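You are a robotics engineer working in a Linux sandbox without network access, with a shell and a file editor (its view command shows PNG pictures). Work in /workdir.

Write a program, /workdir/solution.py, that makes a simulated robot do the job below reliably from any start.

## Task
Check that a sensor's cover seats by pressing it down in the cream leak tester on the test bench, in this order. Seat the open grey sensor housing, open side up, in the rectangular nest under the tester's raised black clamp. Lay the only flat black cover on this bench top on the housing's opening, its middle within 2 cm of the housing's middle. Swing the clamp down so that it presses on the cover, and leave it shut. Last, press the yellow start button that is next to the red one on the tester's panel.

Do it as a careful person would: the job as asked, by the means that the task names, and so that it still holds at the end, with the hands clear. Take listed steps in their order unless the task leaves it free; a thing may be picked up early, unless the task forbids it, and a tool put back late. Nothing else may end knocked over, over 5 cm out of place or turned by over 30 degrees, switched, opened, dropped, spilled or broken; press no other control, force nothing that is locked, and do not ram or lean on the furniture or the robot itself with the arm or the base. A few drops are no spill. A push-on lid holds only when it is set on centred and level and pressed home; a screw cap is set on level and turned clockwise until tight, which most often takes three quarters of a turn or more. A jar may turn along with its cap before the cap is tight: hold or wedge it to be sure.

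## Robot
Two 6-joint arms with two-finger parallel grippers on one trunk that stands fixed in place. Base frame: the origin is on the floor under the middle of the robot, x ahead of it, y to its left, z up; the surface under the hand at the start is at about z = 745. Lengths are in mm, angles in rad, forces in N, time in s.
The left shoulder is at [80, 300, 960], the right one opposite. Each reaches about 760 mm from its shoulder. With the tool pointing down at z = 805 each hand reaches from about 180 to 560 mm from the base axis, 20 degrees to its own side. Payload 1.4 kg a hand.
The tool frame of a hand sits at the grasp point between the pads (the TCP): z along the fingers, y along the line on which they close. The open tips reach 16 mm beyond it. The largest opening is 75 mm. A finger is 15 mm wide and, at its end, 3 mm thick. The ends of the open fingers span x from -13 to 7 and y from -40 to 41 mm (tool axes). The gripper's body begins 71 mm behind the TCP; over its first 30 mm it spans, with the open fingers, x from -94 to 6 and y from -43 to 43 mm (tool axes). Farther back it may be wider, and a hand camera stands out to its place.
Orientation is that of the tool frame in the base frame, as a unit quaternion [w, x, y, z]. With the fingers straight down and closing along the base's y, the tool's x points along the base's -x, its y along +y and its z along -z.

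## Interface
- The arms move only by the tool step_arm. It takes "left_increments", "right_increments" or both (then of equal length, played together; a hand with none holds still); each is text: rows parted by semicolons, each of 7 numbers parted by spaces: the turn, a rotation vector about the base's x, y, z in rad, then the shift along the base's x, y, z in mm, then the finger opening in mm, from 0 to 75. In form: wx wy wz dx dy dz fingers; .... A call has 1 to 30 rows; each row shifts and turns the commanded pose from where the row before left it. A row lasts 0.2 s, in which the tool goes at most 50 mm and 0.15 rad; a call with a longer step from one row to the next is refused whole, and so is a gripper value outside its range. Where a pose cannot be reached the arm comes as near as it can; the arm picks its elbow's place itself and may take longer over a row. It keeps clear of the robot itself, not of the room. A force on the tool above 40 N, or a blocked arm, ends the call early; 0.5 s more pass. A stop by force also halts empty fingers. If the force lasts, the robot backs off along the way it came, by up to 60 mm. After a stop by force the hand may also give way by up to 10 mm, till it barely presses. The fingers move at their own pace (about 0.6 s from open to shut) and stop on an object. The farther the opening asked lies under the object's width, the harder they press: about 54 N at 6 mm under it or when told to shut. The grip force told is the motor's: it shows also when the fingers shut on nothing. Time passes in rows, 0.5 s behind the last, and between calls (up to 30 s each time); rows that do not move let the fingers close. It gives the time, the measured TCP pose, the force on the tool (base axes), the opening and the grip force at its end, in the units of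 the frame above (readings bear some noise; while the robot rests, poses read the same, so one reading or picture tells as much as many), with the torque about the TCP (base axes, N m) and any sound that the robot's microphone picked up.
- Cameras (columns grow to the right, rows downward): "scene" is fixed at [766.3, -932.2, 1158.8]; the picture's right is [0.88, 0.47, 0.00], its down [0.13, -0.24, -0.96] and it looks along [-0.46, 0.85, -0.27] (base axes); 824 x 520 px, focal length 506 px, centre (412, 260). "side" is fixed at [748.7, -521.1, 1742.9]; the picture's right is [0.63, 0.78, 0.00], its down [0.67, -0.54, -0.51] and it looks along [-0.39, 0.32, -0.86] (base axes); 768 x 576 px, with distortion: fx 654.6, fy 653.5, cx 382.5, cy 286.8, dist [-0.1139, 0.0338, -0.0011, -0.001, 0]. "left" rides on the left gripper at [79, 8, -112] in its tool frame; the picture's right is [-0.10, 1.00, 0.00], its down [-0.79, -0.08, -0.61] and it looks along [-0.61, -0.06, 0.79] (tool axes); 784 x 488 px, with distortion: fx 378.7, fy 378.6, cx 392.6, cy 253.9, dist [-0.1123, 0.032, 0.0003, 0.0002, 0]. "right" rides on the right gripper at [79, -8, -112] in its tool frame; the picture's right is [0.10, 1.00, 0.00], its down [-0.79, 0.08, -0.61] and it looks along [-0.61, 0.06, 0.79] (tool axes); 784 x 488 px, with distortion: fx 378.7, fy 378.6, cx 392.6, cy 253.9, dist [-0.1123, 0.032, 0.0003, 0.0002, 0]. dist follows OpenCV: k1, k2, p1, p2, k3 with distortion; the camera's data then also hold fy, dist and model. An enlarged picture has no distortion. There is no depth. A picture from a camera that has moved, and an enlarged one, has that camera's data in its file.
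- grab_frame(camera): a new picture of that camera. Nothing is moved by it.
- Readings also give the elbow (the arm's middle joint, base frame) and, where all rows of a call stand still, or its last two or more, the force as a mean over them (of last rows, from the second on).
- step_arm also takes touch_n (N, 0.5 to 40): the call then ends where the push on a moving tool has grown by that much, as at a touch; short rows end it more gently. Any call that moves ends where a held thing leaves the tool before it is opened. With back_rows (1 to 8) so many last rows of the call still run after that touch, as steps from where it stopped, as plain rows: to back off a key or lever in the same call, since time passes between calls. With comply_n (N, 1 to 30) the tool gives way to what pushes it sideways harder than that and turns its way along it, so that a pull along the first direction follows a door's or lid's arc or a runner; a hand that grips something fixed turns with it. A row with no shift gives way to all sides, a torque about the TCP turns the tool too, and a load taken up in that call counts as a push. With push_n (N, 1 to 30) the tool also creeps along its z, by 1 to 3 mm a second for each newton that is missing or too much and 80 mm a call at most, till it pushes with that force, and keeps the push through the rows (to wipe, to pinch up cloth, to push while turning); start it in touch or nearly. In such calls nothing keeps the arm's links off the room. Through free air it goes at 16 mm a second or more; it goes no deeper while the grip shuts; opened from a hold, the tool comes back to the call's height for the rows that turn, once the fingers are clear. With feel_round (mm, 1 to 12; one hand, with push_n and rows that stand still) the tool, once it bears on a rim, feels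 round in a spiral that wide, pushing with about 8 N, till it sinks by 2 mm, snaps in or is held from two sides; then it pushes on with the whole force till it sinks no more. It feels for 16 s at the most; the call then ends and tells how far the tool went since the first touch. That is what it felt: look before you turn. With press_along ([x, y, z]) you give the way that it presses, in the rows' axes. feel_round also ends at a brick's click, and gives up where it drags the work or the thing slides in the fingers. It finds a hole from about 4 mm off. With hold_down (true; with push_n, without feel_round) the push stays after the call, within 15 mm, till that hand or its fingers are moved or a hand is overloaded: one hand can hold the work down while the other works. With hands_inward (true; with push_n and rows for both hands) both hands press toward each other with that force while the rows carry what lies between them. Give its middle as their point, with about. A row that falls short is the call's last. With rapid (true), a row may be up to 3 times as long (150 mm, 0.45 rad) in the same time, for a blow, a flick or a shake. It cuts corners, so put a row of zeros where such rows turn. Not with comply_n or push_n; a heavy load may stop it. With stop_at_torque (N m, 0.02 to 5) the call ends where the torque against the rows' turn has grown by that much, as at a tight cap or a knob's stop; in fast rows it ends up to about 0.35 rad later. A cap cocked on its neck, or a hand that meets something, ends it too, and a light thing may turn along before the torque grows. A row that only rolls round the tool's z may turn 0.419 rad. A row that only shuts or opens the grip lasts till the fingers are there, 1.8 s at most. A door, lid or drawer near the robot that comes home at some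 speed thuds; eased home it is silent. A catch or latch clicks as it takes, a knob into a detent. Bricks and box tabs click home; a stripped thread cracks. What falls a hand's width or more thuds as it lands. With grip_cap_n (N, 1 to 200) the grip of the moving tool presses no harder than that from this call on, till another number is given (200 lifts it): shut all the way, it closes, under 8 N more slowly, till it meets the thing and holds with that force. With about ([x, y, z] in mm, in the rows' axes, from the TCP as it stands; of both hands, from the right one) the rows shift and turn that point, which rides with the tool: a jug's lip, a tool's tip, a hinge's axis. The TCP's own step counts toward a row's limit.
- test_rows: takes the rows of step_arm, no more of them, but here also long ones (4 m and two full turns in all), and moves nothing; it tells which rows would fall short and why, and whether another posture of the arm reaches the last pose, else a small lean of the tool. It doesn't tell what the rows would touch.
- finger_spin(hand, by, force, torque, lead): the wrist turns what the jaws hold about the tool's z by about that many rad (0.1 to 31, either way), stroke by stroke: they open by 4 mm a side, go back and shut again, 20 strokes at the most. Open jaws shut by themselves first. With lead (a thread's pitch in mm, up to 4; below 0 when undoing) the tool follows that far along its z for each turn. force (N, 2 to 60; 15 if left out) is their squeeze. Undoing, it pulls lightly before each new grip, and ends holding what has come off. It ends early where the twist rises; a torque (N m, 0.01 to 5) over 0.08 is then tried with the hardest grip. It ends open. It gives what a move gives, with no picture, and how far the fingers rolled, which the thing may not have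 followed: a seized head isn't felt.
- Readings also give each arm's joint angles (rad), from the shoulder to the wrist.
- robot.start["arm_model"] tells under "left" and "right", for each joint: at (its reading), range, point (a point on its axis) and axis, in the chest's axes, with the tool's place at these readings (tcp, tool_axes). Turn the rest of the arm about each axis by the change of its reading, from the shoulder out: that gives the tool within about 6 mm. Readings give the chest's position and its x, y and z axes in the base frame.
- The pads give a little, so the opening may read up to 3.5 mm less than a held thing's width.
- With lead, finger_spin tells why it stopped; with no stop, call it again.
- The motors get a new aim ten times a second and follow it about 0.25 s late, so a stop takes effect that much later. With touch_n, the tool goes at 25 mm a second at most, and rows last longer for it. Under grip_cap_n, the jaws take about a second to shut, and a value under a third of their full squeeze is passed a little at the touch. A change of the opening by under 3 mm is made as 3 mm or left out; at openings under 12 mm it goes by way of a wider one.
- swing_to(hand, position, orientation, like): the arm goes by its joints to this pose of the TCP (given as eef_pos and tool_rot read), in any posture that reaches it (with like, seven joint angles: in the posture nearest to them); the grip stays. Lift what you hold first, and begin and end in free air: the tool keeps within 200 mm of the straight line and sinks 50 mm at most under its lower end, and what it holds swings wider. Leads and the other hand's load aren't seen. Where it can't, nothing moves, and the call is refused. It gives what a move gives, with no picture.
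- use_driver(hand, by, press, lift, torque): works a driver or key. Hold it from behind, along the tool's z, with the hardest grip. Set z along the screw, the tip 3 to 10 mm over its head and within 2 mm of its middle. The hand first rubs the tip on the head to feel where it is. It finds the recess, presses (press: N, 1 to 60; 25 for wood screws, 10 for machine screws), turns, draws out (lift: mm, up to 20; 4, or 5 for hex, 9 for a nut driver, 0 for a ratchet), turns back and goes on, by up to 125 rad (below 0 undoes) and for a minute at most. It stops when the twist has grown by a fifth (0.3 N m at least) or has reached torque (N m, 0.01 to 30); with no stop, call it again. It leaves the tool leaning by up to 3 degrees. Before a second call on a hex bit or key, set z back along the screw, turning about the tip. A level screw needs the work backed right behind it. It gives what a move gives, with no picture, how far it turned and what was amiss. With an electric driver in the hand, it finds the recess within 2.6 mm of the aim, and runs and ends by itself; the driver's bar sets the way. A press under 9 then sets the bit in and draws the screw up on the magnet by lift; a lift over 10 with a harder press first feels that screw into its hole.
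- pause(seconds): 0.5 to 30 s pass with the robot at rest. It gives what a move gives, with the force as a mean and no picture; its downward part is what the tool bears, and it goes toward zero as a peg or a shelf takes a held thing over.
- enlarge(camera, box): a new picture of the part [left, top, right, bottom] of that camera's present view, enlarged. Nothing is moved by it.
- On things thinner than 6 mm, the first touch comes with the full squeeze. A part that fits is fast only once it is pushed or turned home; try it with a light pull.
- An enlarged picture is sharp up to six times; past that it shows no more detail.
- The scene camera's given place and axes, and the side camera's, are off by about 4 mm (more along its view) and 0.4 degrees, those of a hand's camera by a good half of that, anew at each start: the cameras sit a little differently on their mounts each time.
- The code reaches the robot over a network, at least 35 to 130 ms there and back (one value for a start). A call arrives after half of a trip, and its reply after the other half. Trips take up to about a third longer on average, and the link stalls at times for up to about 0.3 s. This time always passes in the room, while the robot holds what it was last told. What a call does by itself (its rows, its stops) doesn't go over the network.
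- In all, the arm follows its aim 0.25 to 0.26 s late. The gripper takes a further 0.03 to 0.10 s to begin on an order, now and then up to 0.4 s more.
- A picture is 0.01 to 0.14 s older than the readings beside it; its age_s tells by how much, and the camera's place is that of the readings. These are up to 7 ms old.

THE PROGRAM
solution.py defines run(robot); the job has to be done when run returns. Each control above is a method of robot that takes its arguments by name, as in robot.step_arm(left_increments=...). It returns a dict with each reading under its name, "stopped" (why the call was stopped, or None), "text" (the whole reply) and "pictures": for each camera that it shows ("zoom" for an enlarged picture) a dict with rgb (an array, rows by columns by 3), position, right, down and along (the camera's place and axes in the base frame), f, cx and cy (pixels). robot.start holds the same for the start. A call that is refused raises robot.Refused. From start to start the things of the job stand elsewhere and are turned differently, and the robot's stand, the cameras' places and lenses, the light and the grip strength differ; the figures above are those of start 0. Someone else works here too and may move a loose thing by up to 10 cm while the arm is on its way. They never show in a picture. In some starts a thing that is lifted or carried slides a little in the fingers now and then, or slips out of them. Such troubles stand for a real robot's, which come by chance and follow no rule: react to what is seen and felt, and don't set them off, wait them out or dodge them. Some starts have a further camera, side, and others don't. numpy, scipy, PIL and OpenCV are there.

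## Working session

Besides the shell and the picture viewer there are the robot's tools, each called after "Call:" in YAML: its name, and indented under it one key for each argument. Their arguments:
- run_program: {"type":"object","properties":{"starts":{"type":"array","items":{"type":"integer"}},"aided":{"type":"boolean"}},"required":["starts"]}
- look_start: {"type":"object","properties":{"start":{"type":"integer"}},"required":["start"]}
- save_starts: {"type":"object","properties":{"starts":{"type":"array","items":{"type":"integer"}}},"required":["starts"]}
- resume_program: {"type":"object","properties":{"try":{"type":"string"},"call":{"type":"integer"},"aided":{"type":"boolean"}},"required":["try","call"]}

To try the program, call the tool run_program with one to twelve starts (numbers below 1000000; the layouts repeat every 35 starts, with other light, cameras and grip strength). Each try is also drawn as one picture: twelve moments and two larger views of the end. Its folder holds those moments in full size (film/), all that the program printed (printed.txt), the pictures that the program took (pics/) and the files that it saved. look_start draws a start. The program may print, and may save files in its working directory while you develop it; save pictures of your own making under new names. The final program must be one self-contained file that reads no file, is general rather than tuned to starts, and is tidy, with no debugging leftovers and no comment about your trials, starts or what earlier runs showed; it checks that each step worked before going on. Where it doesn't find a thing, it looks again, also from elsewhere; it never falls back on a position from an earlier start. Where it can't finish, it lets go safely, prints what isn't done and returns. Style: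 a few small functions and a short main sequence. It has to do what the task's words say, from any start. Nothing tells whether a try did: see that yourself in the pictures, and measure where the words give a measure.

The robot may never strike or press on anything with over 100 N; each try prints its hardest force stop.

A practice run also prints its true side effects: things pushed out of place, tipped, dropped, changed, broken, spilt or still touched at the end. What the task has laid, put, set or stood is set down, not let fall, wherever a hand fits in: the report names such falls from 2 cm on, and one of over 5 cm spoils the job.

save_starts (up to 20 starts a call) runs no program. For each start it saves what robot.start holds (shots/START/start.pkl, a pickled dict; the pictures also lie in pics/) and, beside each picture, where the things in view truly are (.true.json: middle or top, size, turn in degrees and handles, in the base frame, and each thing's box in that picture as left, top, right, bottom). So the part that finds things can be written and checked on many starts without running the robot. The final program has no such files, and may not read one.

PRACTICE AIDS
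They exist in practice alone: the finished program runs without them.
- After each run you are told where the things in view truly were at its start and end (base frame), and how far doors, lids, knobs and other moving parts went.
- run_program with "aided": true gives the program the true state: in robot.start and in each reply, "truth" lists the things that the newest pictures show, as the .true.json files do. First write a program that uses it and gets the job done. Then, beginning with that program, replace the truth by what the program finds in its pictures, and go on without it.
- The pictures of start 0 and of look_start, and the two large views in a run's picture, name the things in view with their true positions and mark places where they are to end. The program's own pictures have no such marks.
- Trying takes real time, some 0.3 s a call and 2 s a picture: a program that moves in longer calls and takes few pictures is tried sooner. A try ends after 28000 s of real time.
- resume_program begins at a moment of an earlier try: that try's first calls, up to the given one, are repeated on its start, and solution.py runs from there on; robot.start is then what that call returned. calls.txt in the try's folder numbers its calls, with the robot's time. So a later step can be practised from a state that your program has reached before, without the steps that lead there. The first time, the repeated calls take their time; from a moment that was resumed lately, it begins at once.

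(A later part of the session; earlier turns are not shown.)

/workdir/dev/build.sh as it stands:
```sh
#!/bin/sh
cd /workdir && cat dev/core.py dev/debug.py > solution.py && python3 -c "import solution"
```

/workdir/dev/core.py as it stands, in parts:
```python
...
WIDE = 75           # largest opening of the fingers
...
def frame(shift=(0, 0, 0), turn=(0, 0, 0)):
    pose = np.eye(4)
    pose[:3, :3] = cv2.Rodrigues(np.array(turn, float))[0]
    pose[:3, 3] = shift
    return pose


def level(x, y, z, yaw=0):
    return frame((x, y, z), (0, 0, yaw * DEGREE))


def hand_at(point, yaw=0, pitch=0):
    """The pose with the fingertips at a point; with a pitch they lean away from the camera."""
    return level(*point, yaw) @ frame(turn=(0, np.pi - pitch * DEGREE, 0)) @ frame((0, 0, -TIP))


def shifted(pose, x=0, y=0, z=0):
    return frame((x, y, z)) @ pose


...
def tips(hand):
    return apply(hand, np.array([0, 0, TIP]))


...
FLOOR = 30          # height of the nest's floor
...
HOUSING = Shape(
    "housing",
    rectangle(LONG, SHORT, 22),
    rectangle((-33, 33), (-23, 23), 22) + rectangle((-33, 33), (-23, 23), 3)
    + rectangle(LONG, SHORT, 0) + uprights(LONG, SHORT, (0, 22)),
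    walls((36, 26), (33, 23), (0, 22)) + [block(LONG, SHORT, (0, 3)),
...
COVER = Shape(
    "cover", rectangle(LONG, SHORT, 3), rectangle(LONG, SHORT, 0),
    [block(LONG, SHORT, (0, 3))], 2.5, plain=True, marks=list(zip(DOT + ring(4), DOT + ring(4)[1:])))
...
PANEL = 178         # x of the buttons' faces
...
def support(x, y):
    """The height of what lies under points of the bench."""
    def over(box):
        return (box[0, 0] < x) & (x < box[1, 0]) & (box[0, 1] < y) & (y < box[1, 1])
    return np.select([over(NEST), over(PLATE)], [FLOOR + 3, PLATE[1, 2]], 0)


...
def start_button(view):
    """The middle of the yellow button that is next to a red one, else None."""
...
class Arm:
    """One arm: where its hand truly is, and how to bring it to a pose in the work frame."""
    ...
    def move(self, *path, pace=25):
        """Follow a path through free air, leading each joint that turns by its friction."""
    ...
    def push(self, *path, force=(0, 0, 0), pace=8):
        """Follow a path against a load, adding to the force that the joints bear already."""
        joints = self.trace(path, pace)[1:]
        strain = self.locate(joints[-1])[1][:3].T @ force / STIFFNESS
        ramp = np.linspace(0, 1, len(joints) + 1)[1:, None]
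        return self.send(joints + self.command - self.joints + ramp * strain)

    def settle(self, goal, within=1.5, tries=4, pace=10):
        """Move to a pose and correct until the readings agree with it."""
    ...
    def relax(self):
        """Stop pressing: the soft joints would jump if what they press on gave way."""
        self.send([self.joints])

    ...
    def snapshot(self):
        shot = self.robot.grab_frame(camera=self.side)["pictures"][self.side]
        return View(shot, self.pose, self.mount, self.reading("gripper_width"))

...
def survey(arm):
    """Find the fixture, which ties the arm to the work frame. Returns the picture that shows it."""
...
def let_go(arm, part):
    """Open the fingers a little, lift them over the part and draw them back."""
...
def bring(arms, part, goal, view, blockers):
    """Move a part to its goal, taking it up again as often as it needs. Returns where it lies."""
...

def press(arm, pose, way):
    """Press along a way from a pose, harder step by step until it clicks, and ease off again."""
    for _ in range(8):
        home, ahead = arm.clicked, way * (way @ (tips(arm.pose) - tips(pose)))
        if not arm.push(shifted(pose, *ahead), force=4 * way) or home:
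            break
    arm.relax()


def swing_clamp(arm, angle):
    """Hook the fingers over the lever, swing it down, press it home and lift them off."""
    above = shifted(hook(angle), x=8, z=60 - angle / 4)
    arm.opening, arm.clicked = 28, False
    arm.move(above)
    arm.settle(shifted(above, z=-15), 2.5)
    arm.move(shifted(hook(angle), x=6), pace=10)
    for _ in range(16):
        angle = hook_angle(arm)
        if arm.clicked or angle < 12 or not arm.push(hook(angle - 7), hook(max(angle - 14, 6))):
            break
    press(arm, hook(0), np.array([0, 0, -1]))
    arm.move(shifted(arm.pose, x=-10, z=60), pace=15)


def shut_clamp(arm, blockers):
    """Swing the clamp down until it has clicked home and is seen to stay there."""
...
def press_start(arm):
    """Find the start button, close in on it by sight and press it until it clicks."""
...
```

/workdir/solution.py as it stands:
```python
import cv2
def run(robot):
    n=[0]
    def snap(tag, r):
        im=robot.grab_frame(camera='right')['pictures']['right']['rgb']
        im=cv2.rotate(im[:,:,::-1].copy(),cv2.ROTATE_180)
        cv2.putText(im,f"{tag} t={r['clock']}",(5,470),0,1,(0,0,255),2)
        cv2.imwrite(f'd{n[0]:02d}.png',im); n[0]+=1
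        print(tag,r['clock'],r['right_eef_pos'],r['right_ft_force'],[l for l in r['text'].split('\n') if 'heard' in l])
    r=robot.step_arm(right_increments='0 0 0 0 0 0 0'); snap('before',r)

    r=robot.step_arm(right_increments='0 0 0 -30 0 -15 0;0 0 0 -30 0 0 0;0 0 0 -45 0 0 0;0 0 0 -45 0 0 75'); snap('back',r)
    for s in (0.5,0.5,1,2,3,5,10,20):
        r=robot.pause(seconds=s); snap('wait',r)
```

```bash
cd /workdir; cat > dev/mont.py <<'E'
import sys,glob,cv2,numpy as np
fs=[f for a in sys.argv[1:] for f in sorted(glob.glob(a))]
ims=[cv2.resize(cv2.imread(f),(392,244)) for f in fs]
while len(ims)%4: ims.append(np.zeros_like(ims[0]))
cv2.imwrite('dev/m1.png',np.vstack([np.hstack(ims[i:i+4]) for i in range(0,len(ims),4)]))
E
python3 dev/mont.py 'runs/016_start0/d*.png' 'runs/017_start0/d*.png'
```

```text
(no output)
```

View /workdir/dev/m1.png

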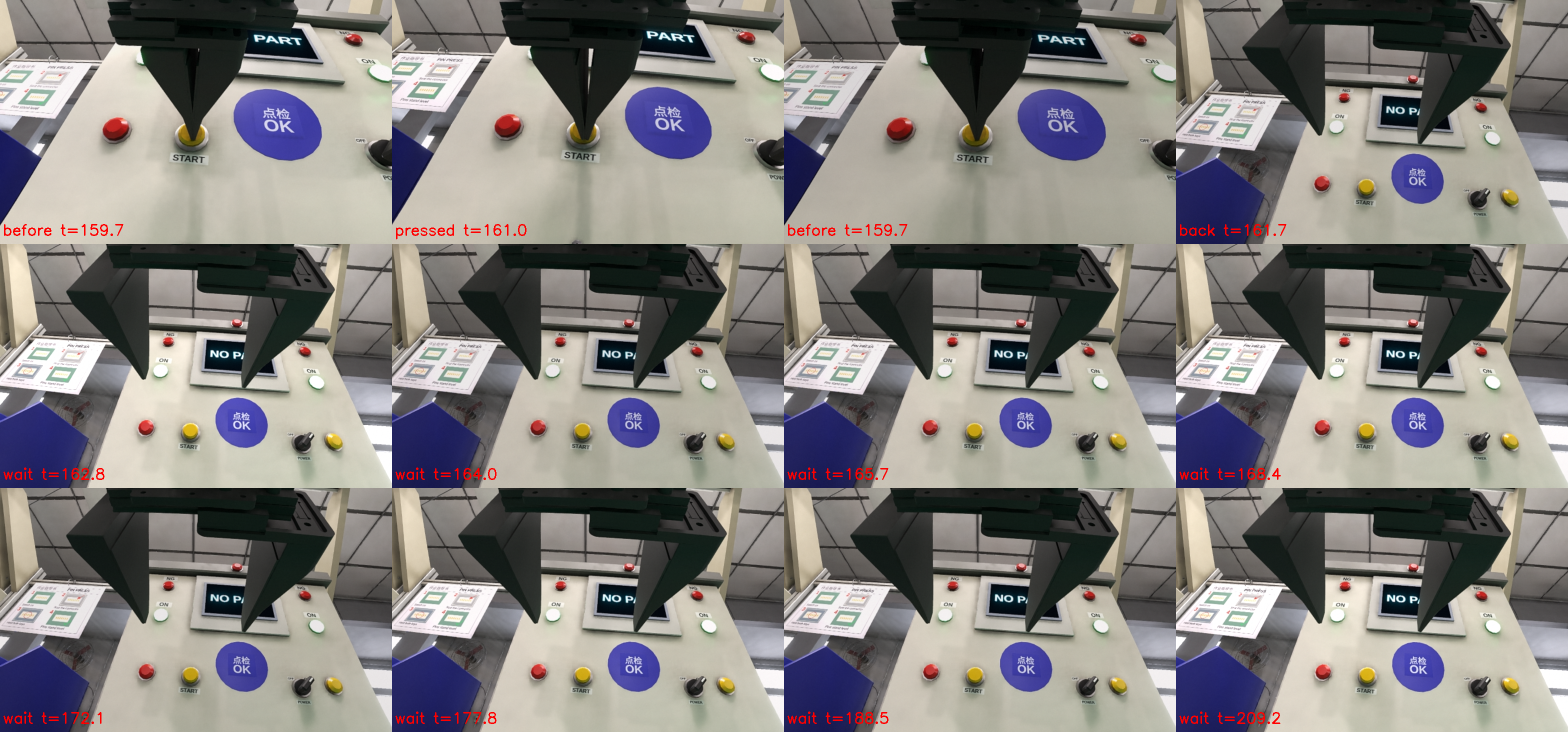

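```bash
cd /workdir; cat > dev/exp1.py <<'E'

def poke(arm, tag):
    roll = frame(turn=(0, 0, np.pi / 2))
    arm.opening = WIDE
    arm.move(hand_at((-130, 0, 220), 0, 35))
    arm.move(hand_at((PANEL - 130, -35, 280), 0, 88) @ roll)
    def snap(t):
        v = arm.snapshot(); im = v.shot['rgb'][:, :, ::-1].copy()
        cv2.putText(im, tag + t, (5, 470), 0, 1, (0, 0, 255), 2); cv2.imwrite(f'd{tag}{t}.png', im); return v
    button = start_button(snap('a'))
    print(tag, button)
    if button is None: button = np.array([178, -37, 249.])
    arm.opening, arm.clicked = 0, False
    pose = hand_at(button, 0, 90) @ roll
    arm.move(shifted(pose, x=-45))
    arm.settle(shifted(pose, x=-12), 2.5)
    arm.push(pose)
    press(arm, pose, np.array([1, 0, 0]))
    arm.move(shifted(pose, x=-60))
    arm.opening = WIDE
    arm.move(hand_at((PANEL - 150, -75, 330), 0, 88) @ roll)
    print(arm.clicked)
    snap('b')
    arm.move(hand_at((-130, 0, 240), 0, 35))

def run(robot):
    arms = right, left = Arm(robot, "right"), Arm(robot, "left")
    overview = survey(right)
    left.stand = right.stand
    poke(right, '1')
    housing = bring(arms, HOUSING, level(0, 0, FLOOR, 90), overview, [])
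    poke(right, '2')
    shut_clamp(right, [(HOUSING, housing)])
    poke(right, '3')
E
cat dev/core.py dev/exp1.py dev/debug.py > solution.py
```

```text
(no output)
```

Call:
run_program:
  starts: [0]

```text
start 0: the program ran to its end; ended at 523 s after 171 calls; force stops 0; side effects: none; picture: runs/018_start0/film.png
truly, at the start (base frame, mm): sensor housing middle [434.0, -16.0, 756.0], turned -81.0 degrees; leak tester nest top [490.0, -200.0, 775.0], turned -90.0 degrees; cover middle [438.0, -454.0, 746.0], turned -12.0 degrees; leak tester clamp middle [563.0, -200.0, 900.0], turned to 85.0 degrees (shut 0.0, open 85.0); pin press power switch middle [408.0, 265.0, 787.0], turned to 0.0 degrees (shut 0.0, open 90.0); pin press right start button middle [465.0, 250.0, 822.0], slid to -0.0 (shut 0.0, open 5.0); pin press left start button middle [465.0, 470.0, 822.0], slid to -0.0 (shut 0.0, open 5.0); pin press ram middle [544.0, 345.0, 989.0], slid to -0.0 (shut 0.0, open 68.0); leak tester power switch middle [668.0, -395.0, 990.0], turned to 90.0 degrees (shut 0.0, open 90.0); connector pin row middle [547.0, 141.0, 774.0], slid to 0.0 (shut 0.0, open 6.0); capacitor middle [586.0, 162.0, 909.0], turned -89.0 degrees; connector middle [547.0, 141.0, 759.0], turned -88.0 degrees; capacitor middle [586.0, 118.0, 909.0], turned -88.0 degrees; relay middle [553.0, -15.0, 765.0], turned -91.0 degrees; capacitor middle [632.0, 162.0, 909.0], turned -88.0 degrees; connector middle [603.0, 140.0, 759.0], turned -88.0 degrees
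truly, at the end (base frame, mm): sensor housing middle [487.0, -198.0, 786.0], turned -91.0 degrees; leak tester nest top [490.0, -200.0, 775.0], turned -90.0 degrees; cover middle [438.0, -454.0, 746.0], turned -12.0 degrees; leak tester clamp middle [501.0, -200.0, 821.0], turned to -0.0 degrees (shut 0.0, open 85.0); leak tester start button middle [673.0, -235.0, 995.0], slid to -0.0 (shut 0.0, open 5.0); pin press power switch middle [408.0, 265.0, 787.0], turned to 0.0 degrees (shut 0.0, open 90.0); pin press right start button middle [465.0, 250.0, 822.0], slid to -0.0 (shut 0.0, open 5.0); pin press left start button middle [465.0, 470.0, 822.0], slid to -0.0 (shut 0.0, open 5.0); pin press ram middle [544.0, 345.0, 989.0], slid to -0.0 (shut 0.0, open 68.0); connector pin row middle [547.0, 141.0, 774.0], slid to 0.0 (shut 0.0, open 6.0); capacitor middle [586.0, 162.0, 909.0], turned -89.0 degrees; connector middle [547.0, 141.0, 759.0], turned -88.0 degrees; heat sink middle [595.0, 9.0, 900.0], turned -88.0 degrees; capacitor middle [586.0, 118.0, 909.0], turned -88.0 degrees; relay middle [553.0, -15.0, 765.0], turned -91.0 degrees; capacitor middle [632.0, 162.0, 909.0], turned -88.0 degrees
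truly, parts that move: leak tester clamp turns from 0 (shut) to 85 (open) degrees: 85 at the start, 0 to 85 on the way, -0 at the end; pin press power switch turns from 0 (shut) to 90 (open) degrees: 0 at the start, 0 to 0 on the way, 0 at the end; pin press right start button slides from 0 (shut) to 5 (open) mm: -0 at the start, -0 to -0 on the way, -0 at the end; pin press left start button slides from 0 (shut) to 5 (open) mm: -0 at the start, -0 to -0 on the way, -0 at the end; pin press ram slides from 0 (shut) to 68 (open) mm: -0 at the start, -0 to -0 on the way, -0 at the end; leak tester power switch turns from 0 (shut) to 90 (open) degrees: 90 at the start, 90 to 90 on the way, 90 at the end; connector pin row slides from 0 (shut) to 6 (open) mm: 0 at the start, 0 to 0 on the way, 0 at the end; leak tester start button slides from 0 (shut) to 5 (open) mm: -0 at the start, -0 to 5 on the way, -0 at the end
1 None
True
2 [178.  -30.4 254.5]
True
3 [178.  -34.2 251.8]
True
```

```bash
cd /workdir; python3 dev/mont.py 'runs/018_start0/d*.png'
```

```text
(no output)
```

View /workdir/dev/m1.png

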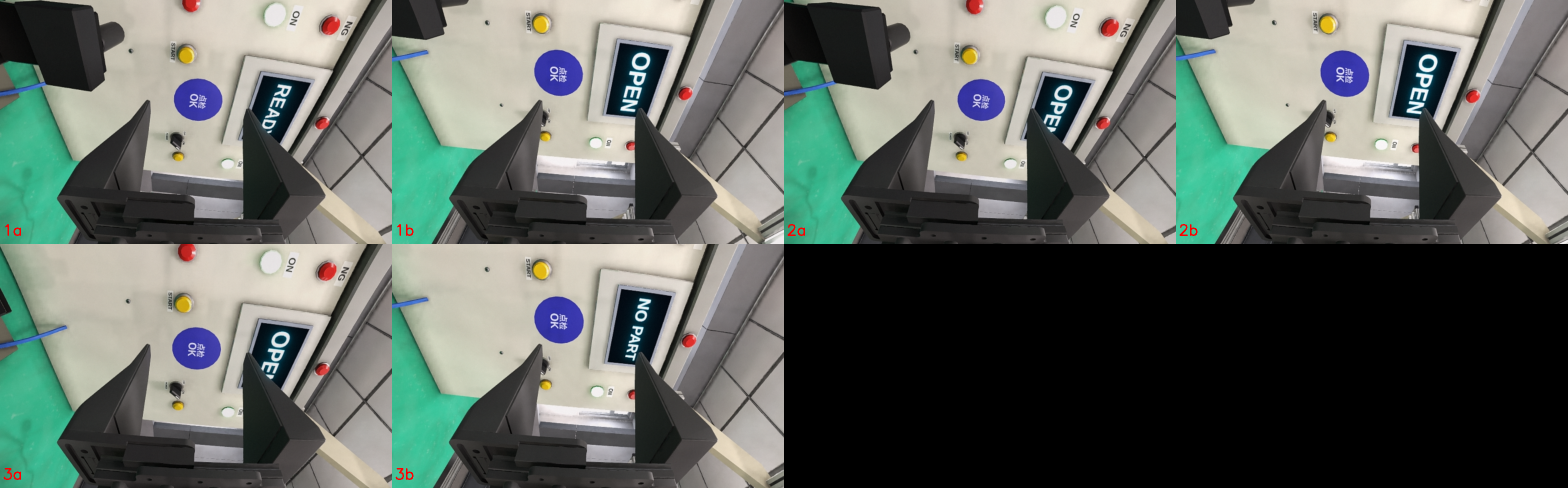

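```bash
cd /workdir; python3 - <<'E'
import cv2,numpy as np
rows=[]
for r in '014_start1 015_start2 015_start3 015_start4 015_start5 015_start6'.split():
    im=cv2.imread(f'runs/{r}/film.png')
    a=cv2.resize(im[760:960,120:640],None,fx=1.8,fy=1.8,interpolation=cv2.INTER_CUBIC)[60:290]
    b=cv2.resize(im[760:960,720:1100],(437,230))
    rows.append(np.hstack([a,b]))
cv2.imwrite('dev/m1.png',np.vstack(rows))
E
```

```text
(no output)
```

View /workdir/dev/m1.png

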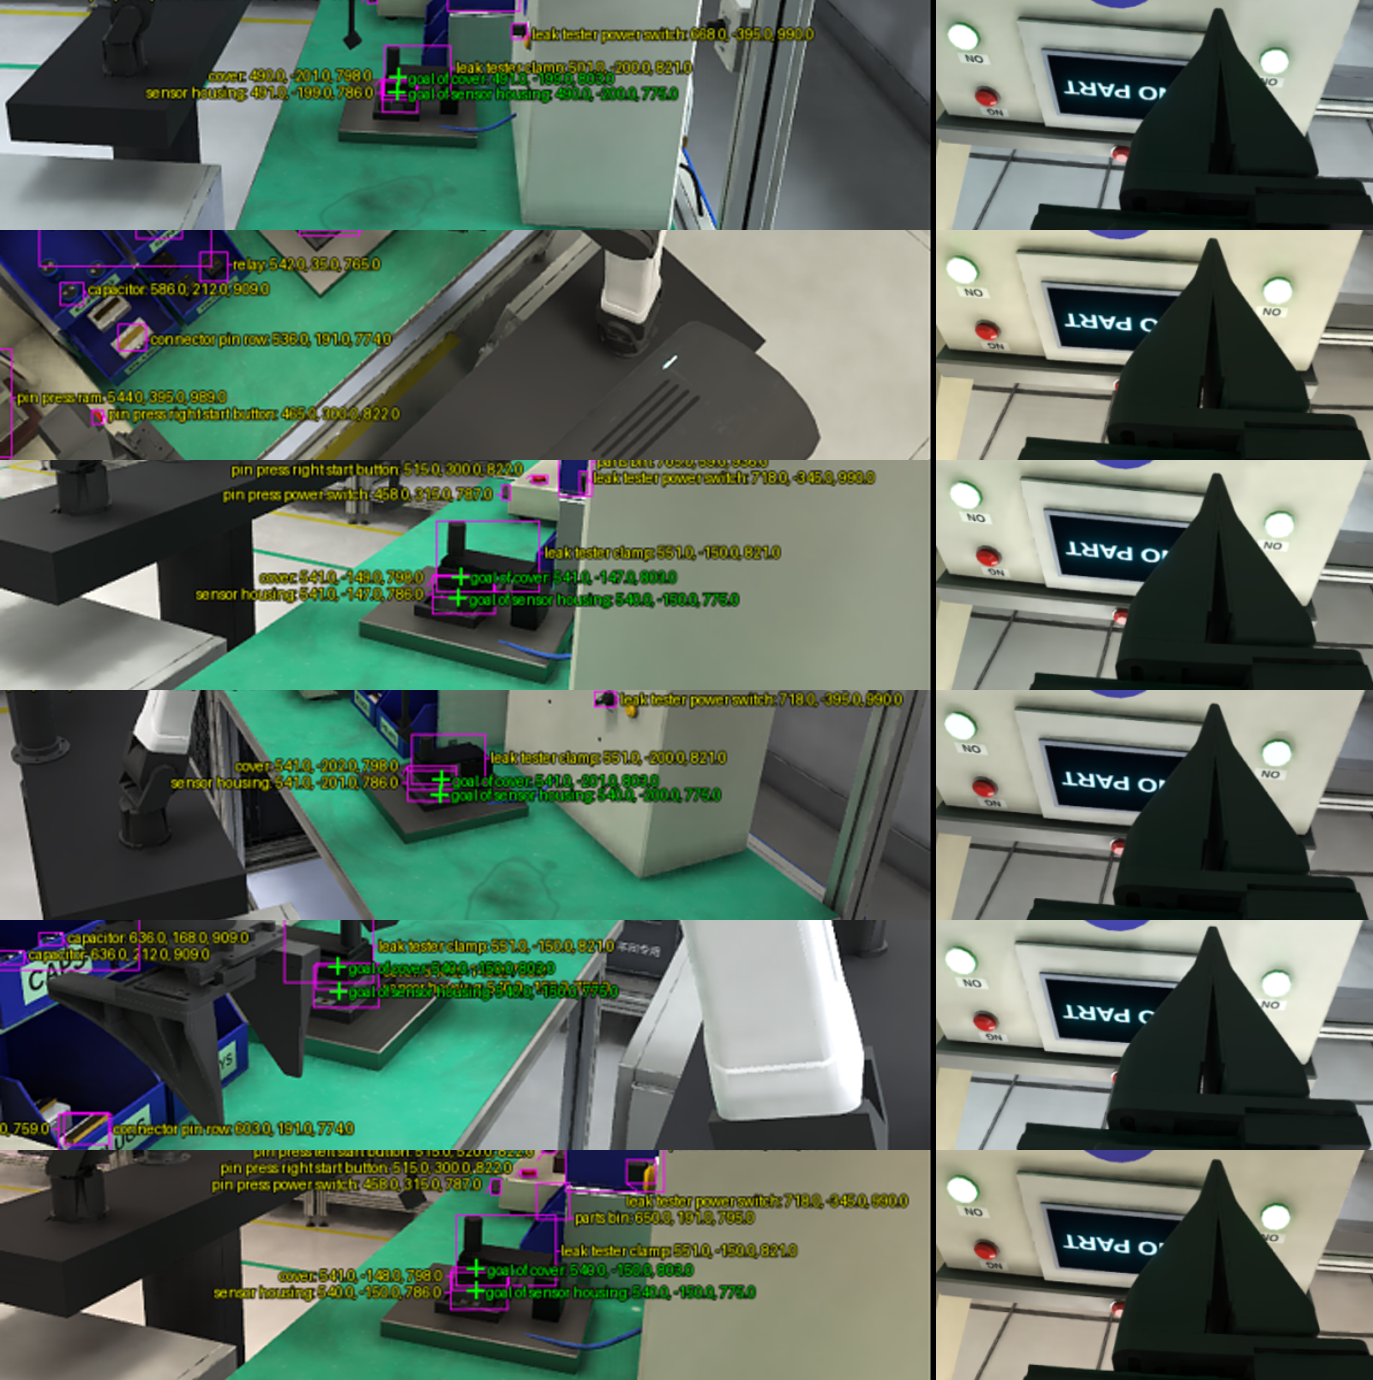

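```bash
cd /workdir; python3 - <<'E'
import cv2,numpy as np
a=[cv2.imread(f) for f in ('runs/017_start0/d00.png','runs/016_start0/d01.png')]
b=cv2.rotate(cv2.imread('runs/015_start0/pics/111_right.png'),cv2.ROTATE_180)
ims=[cv2.resize(x[190:350,310:470],None,fx=3,fy=3,interpolation=cv2.INTER_CUBIC) for x in a]+[cv2.resize(b[220:380,310:470],None,fx=3,fy=3,interpolation=cv2.INTER_CUBIC)]
cv2.imwrite('dev/m1.png',np.hstack(ims))
E
for r in 0 2 3 4 5 6; do grep -A14 ">> press_start" runs/015_start$r/trace.txt | grep "start_button\|push\|click" | cut -c1-130; echo; done
```

```text
   start_button v20 -> [178.  -38.6 249.7] 
   start_button v21 -> [178.  -38.5 247.7] 
     push [178.  -39.4 247.2] err [0.  0.8 0.5] [0.1 0.1 0.3] F [-5.  0.  2.] lag [-0.4  0.7 -0.5  0.5 -0.6 -0. ] t 155.2
     push [179.5 -39.7 249.7] err [-1.5  1.3 -1.9] [ 0.1  0.2 -0.2] F [-4.  0. -0.] lag [-0.3  0.7 -0.7 -0.6 -0.1  0.1] t 156.5
     push [181. -40. 250.] err [-1.5  1.6 -2.1] [ 0.1  0.3 -0. ] F [-7. -0.  0.] lag [-0.2  0.8 -0.9 -1.6  0.2  0.2] t 157.7
  !! call 95 None ['heard: click']
     push [183.1 -40.1 249. ] err [-2.1  1.6 -1.2] [0.  0.4 0.1] F [-8. -0.  0.] lag [-0.2  0.5 -1.1 -2.4  0.4  0.3] t 158.9
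     push [183.8 -39.9 250. ] err [-0.7  1.4 -2.2] [-0.1  0.4  0.1] F [-10.  -2.  -2.] lag [-0.2  0.6 -1.5 -3.3  0.5  0.3] t 160.1

   start_button v31 -> [178.  -39.4 248.8] 
   start_button v32 -> [178.  -39.9 248. ] 
     push [178.3 -39.7 247.5] err [-0.3 -0.2  0.5] [ 0.1  0.1 -0.1] F [-5. -1.  1.] lag [-0.3  0.7 -0.6  0.7 -0.4  0.2] t 237.2
     push [180.  -40.5 248.2] err [-1.7  0.7 -0.2] [-0.   0.1 -0.4] F [-5. -1.  2.] lag [-0.3  0.6 -0.8 -0.4  0.3  0.2] t 238.5
     push [182.2 -41.1 250.2] err [-2.2  1.3 -2.2] [-0.2  0.3 -0.3] F [-9. -2.  1.] lag [-0.3  0.6 -0.9 -1.5  0.9  0.1] t 239.8
  !! call 134 None ['heard: click']
     push [183.5 -41.7 249.1] err [-1.3  1.8 -1. ] [-0.2  0.3  0. ] F [-8. -2.  0.] lag [-0.3  0.5 -1.3 -2.3  1.2 -0. ] t 241.0
     push [184.7 -42.2 250. ] err [-1.2  2.2 -1.9] [-0.1  0.6  0.3] F [-10.  -1.  -0.] lag [-0.4  0.5 -1.8 -2.6  1.1 -0. ] t 242.4

   start_button v27 -> [178.  -33.9 252.3] 
   start_button v28 -> [178.  -33.4 251.8] 
     push [176.7 -33.5 250.6] err [1.3 0.1 1.2] [ 0.2  0.1 -0.1] F [-9. -1.  0.] lag [-0.2  1.1 -1.3  0.8 -0.  -0.4] t 193.1
     push [179.6 -36.6 254.4] err [-2.9  3.1 -2.5] [0.3 0.4 0.3] F [-6. -1. -0.] lag [-0.2  0.9 -1.  -0.3  0.1 -0.1] t 194.3
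     push [180.3 -36.9 254.6] err [-0.7  3.4 -2.7] [0.1 0.5 0.1] F [-7. -1.  0.] lag [-0.2  1.1 -1.5 -0.8  0.3  0.2] t 195.5
  !! call 127 None ['heard: click']
     push [182.9 -36.5 255.1] err [-2.6  3.  -3.1] [-0.1  0.8  0.2] F [-3.  1.  1.] lag [-0.3  0.9 -1.4 -1.2  0.5  0.2] t 196.8
     push [184.4 -36.6 254.3] err [-1.5  3.  -2.3] [-0.   0.8  0.3] F [-11.  -2.  -0.] lag [-0.3  0.8 -1.8 -1.3  0.4  0.4] t 198.0

   start_button v20 -> [178.  -32.8 252.3] 
   start_button v21 -> [178.  -33.  253.3] 
     push [177.4 -33.9 251.8] err [0.6 0.8 1.4] [ 0.2 -0.3  0.1] F [-8. -1.  0.] lag [-0.1  0.9 -0.9  0.5 -0.5  0. ] t 147.0
     push [178.9 -33.  252. ] err [-1.5  0.1  1.2] [ 0.2 -0.4 -0.2] F [-7. -0. -1.] lag [-0.2  0.7 -0.7 -1.2 -0.1  0.1] t 148.3
  !! call 85 None ['heard: click']
     push [179.8 -34.1 252.8] err [-0.9  1.1  0.5] [ 0.  -0.  -0.1] F [-8. -1.  0.] lag [-0.3  0.6 -1.  -2.3  0.2  0.2] t 149.5
     push [180.9 -34.1 252.7] err [-1.1  1.1  0.7] [-0.3  0.3  0. ] F [-11.  -1.   0.] lag [-0.3  0.4 -1.4 -2.8  0.3 -0. ] t 150.7

   start_button v33 -> [178.  -36.5 250.2] 
   start_button v34 -> [178.  -37.2 249.3] 
     push [177.9 -36.8 248.8] err [ 0.1 -0.3  0.6] [-0.  -0.  -0.3] F [-5. -1. -2.] lag [-0.1  0.6 -0.4  0.4 -0.1 -0.5] t 253.9
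     push [179.8 -38.6 250.3] err [-1.9  1.4 -0.8] [ 0.2  0.3 -0. ] F [-5. -1.  0.] lag [-0.2  0.3 -0.4 -0.4  0.2 -0.2] t 255.1
     push [180.3 -37.8 249.9] err [-0.5  0.7 -0.5] [ 0.1  0.3 -0.2] F [-6. -0.  0.] lag [-0.4  0.4 -0.9 -1.1  0.5  0. ] t 256.4
     push [182.4 -39.1 251.6] err [-2.1  1.9 -2.1] [0.1 0.5 0. ] F [-10.  -1.   0.] lag [-0.5  0.2 -0.9 -1.7  0.7  0.2] t 257.6
  !! call 147 None ['heard: click']
     push [183.8 -38.8 252. ] err [-1.4  1.6 -2.5] [-0.2  0.5  0.1] F [-7.  0. -1.] lag [-0.6  0.2 -1.1 -2.5  0.8  0.1] t 258.9
     push [184.8 -39.  251. ] err [-1.1  1.7 -1.6] [-0.1  0.4  0.2] F [-11.  -1.   2.] lag [-0.8  0.2 -1.4 -3.2  0.8  0.1] t 260.3

   start_button v21 -> [178.  -35.3 248.5] 
   start_button v22 -> [178.  -35.1 248.5] 
     push [178.2 -35.3 249.1] err [-0.2  0.2 -0.5] [ 0.2  0.3 -0. ] F [-5. -1.  2.] lag [-0.2  0.7 -0.8  0.8 -0.5  0.2] t 169.1
     push [179.8 -37.7 250.6] err [-1.7  2.6 -2. ] [-0.2  0.4  0.1] F [-5. -1.  1.] lag [-0.3  0.7 -0.9  0.1 -0.3  0.2] t 170.2
     push [181.6 -38.7 253.7] err [-1.8  3.5 -4.9] [-0.3  1.   0.3] F [-9. -2.  0.] lag [-0.2  0.7 -1.2 -0.1 -0.2  0.1] t 171.4
  !! call 105 None ['heard: click']
     push [184.  -39.5 254. ] err [-2.4  4.3 -5.2] [-0.3  1.   0.4] F [-7. -1.  1.] lag [-0.1  0.8 -1.4 -0.4 -0.2  0.1] t 172.6
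     push [186.3 -39.3 253.5] err [-2.3  4.1 -4.7] [-0.3  1.   0.5] F [-11.  -3.   1.] lag [-0.1  0.7 -1.5 -0.6 -0.3  0. ] t 173.7
```

View /workdir/dev/m1.png

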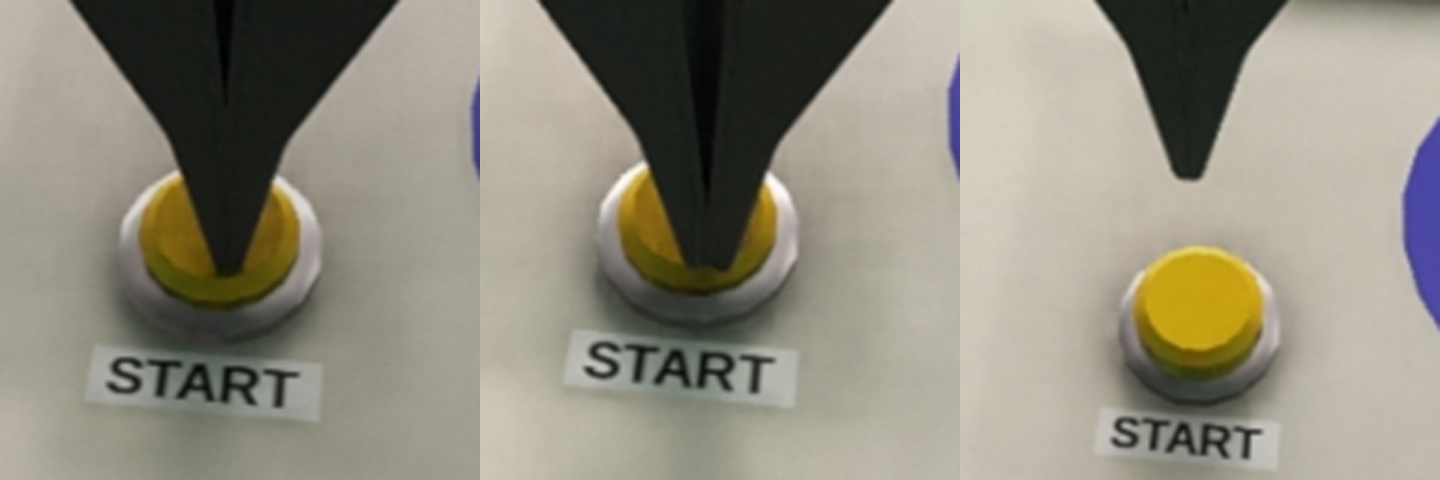

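```bash
cd /workdir; cat dev/ed.py; cp dev/core.py dev/core_v3.py; cat > /tmp/e.py <<'E'
import sys; sys.path.insert(0,'dev')
s=open('dev/core.py').read()
a=s.index('def press(arm'); b=s.index('def swing_clamp')
s=s[:a]+'''def press(arm, pose, way):
    """Press along a way from a pose, harder step by step till past a click, and ease off again."""
    past = 0
    for _ in range(9):
        past += arm.clicked
        ahead = way * (way @ (tips(arm.pose) - tips(pose)))
        if not arm.push(shifted(pose, *ahead), force=4 * way) or past == 2:
            break
    arm.relax()


'''+s[b:]
a=s.index('def run(robot)')
s=s[:a]+'''def give_up(arm):
    """Set down whatever the arm still holds, right where it is."""
    if arm.load:
        x, y, z = (arm.pose @ arm.held)[:3, 3]
        arm.settle(shifted(arm.pose, z=support(x, y) - z))
        let_go(arm, arm.load)


def run(robot):
    arms = right, left = Arm(robot, "right"), Arm(robot, "left")
    to_do = ["seat the housing", "lay the cover on it", "shut the clamp", "press start"]
    try:
        overview = survey(right)
        left.stand = right.stand
        housing = bring(arms, HOUSING, level(0, 0, FLOOR, 90), overview, [])
        to_do.pop(0)
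        bring(arms, COVER, housing @ level(0, 0, HOUSING.height), overview, [(HOUSING, housing)])
        to_do.pop(0)
        shut_clamp(right, [(HOUSING, housing)])
        to_do.pop(0)
        press_start(right)
    except (Trouble, robot.Refused) as trouble:
        for arm in arms:
            with suppress(robot.Refused):
                give_up(arm)
        print(f"Stopped because {trouble}. Not done: {', '.join(to_do)}.")
'''
open('dev/core.py','w').write(s)
E
python3 /tmp/e.py; sh dev/build.sh; python3 -c "import ast;ast.parse(open('solution.py').read())"
```

```text
class Ed:
    def __init__(s,p='dev/core.py'): s.p=p; s.s=open(p).read()
    def rep(s,a,b):
        assert s.s.count(a)==1,(s.s.count(a),a)
        s.s=s.s.replace(a,b)
    def between(s,a,b,new):
        assert s.s.count(a)==1,(s.s.count(a),a)
        i=s.s.index(a); j=s.s.index(b,i) if b else len(s.s); s.s=s.s[:i]+new+s.s[j:]
    def save(s): open(s.p,'w').write(s.s)
```

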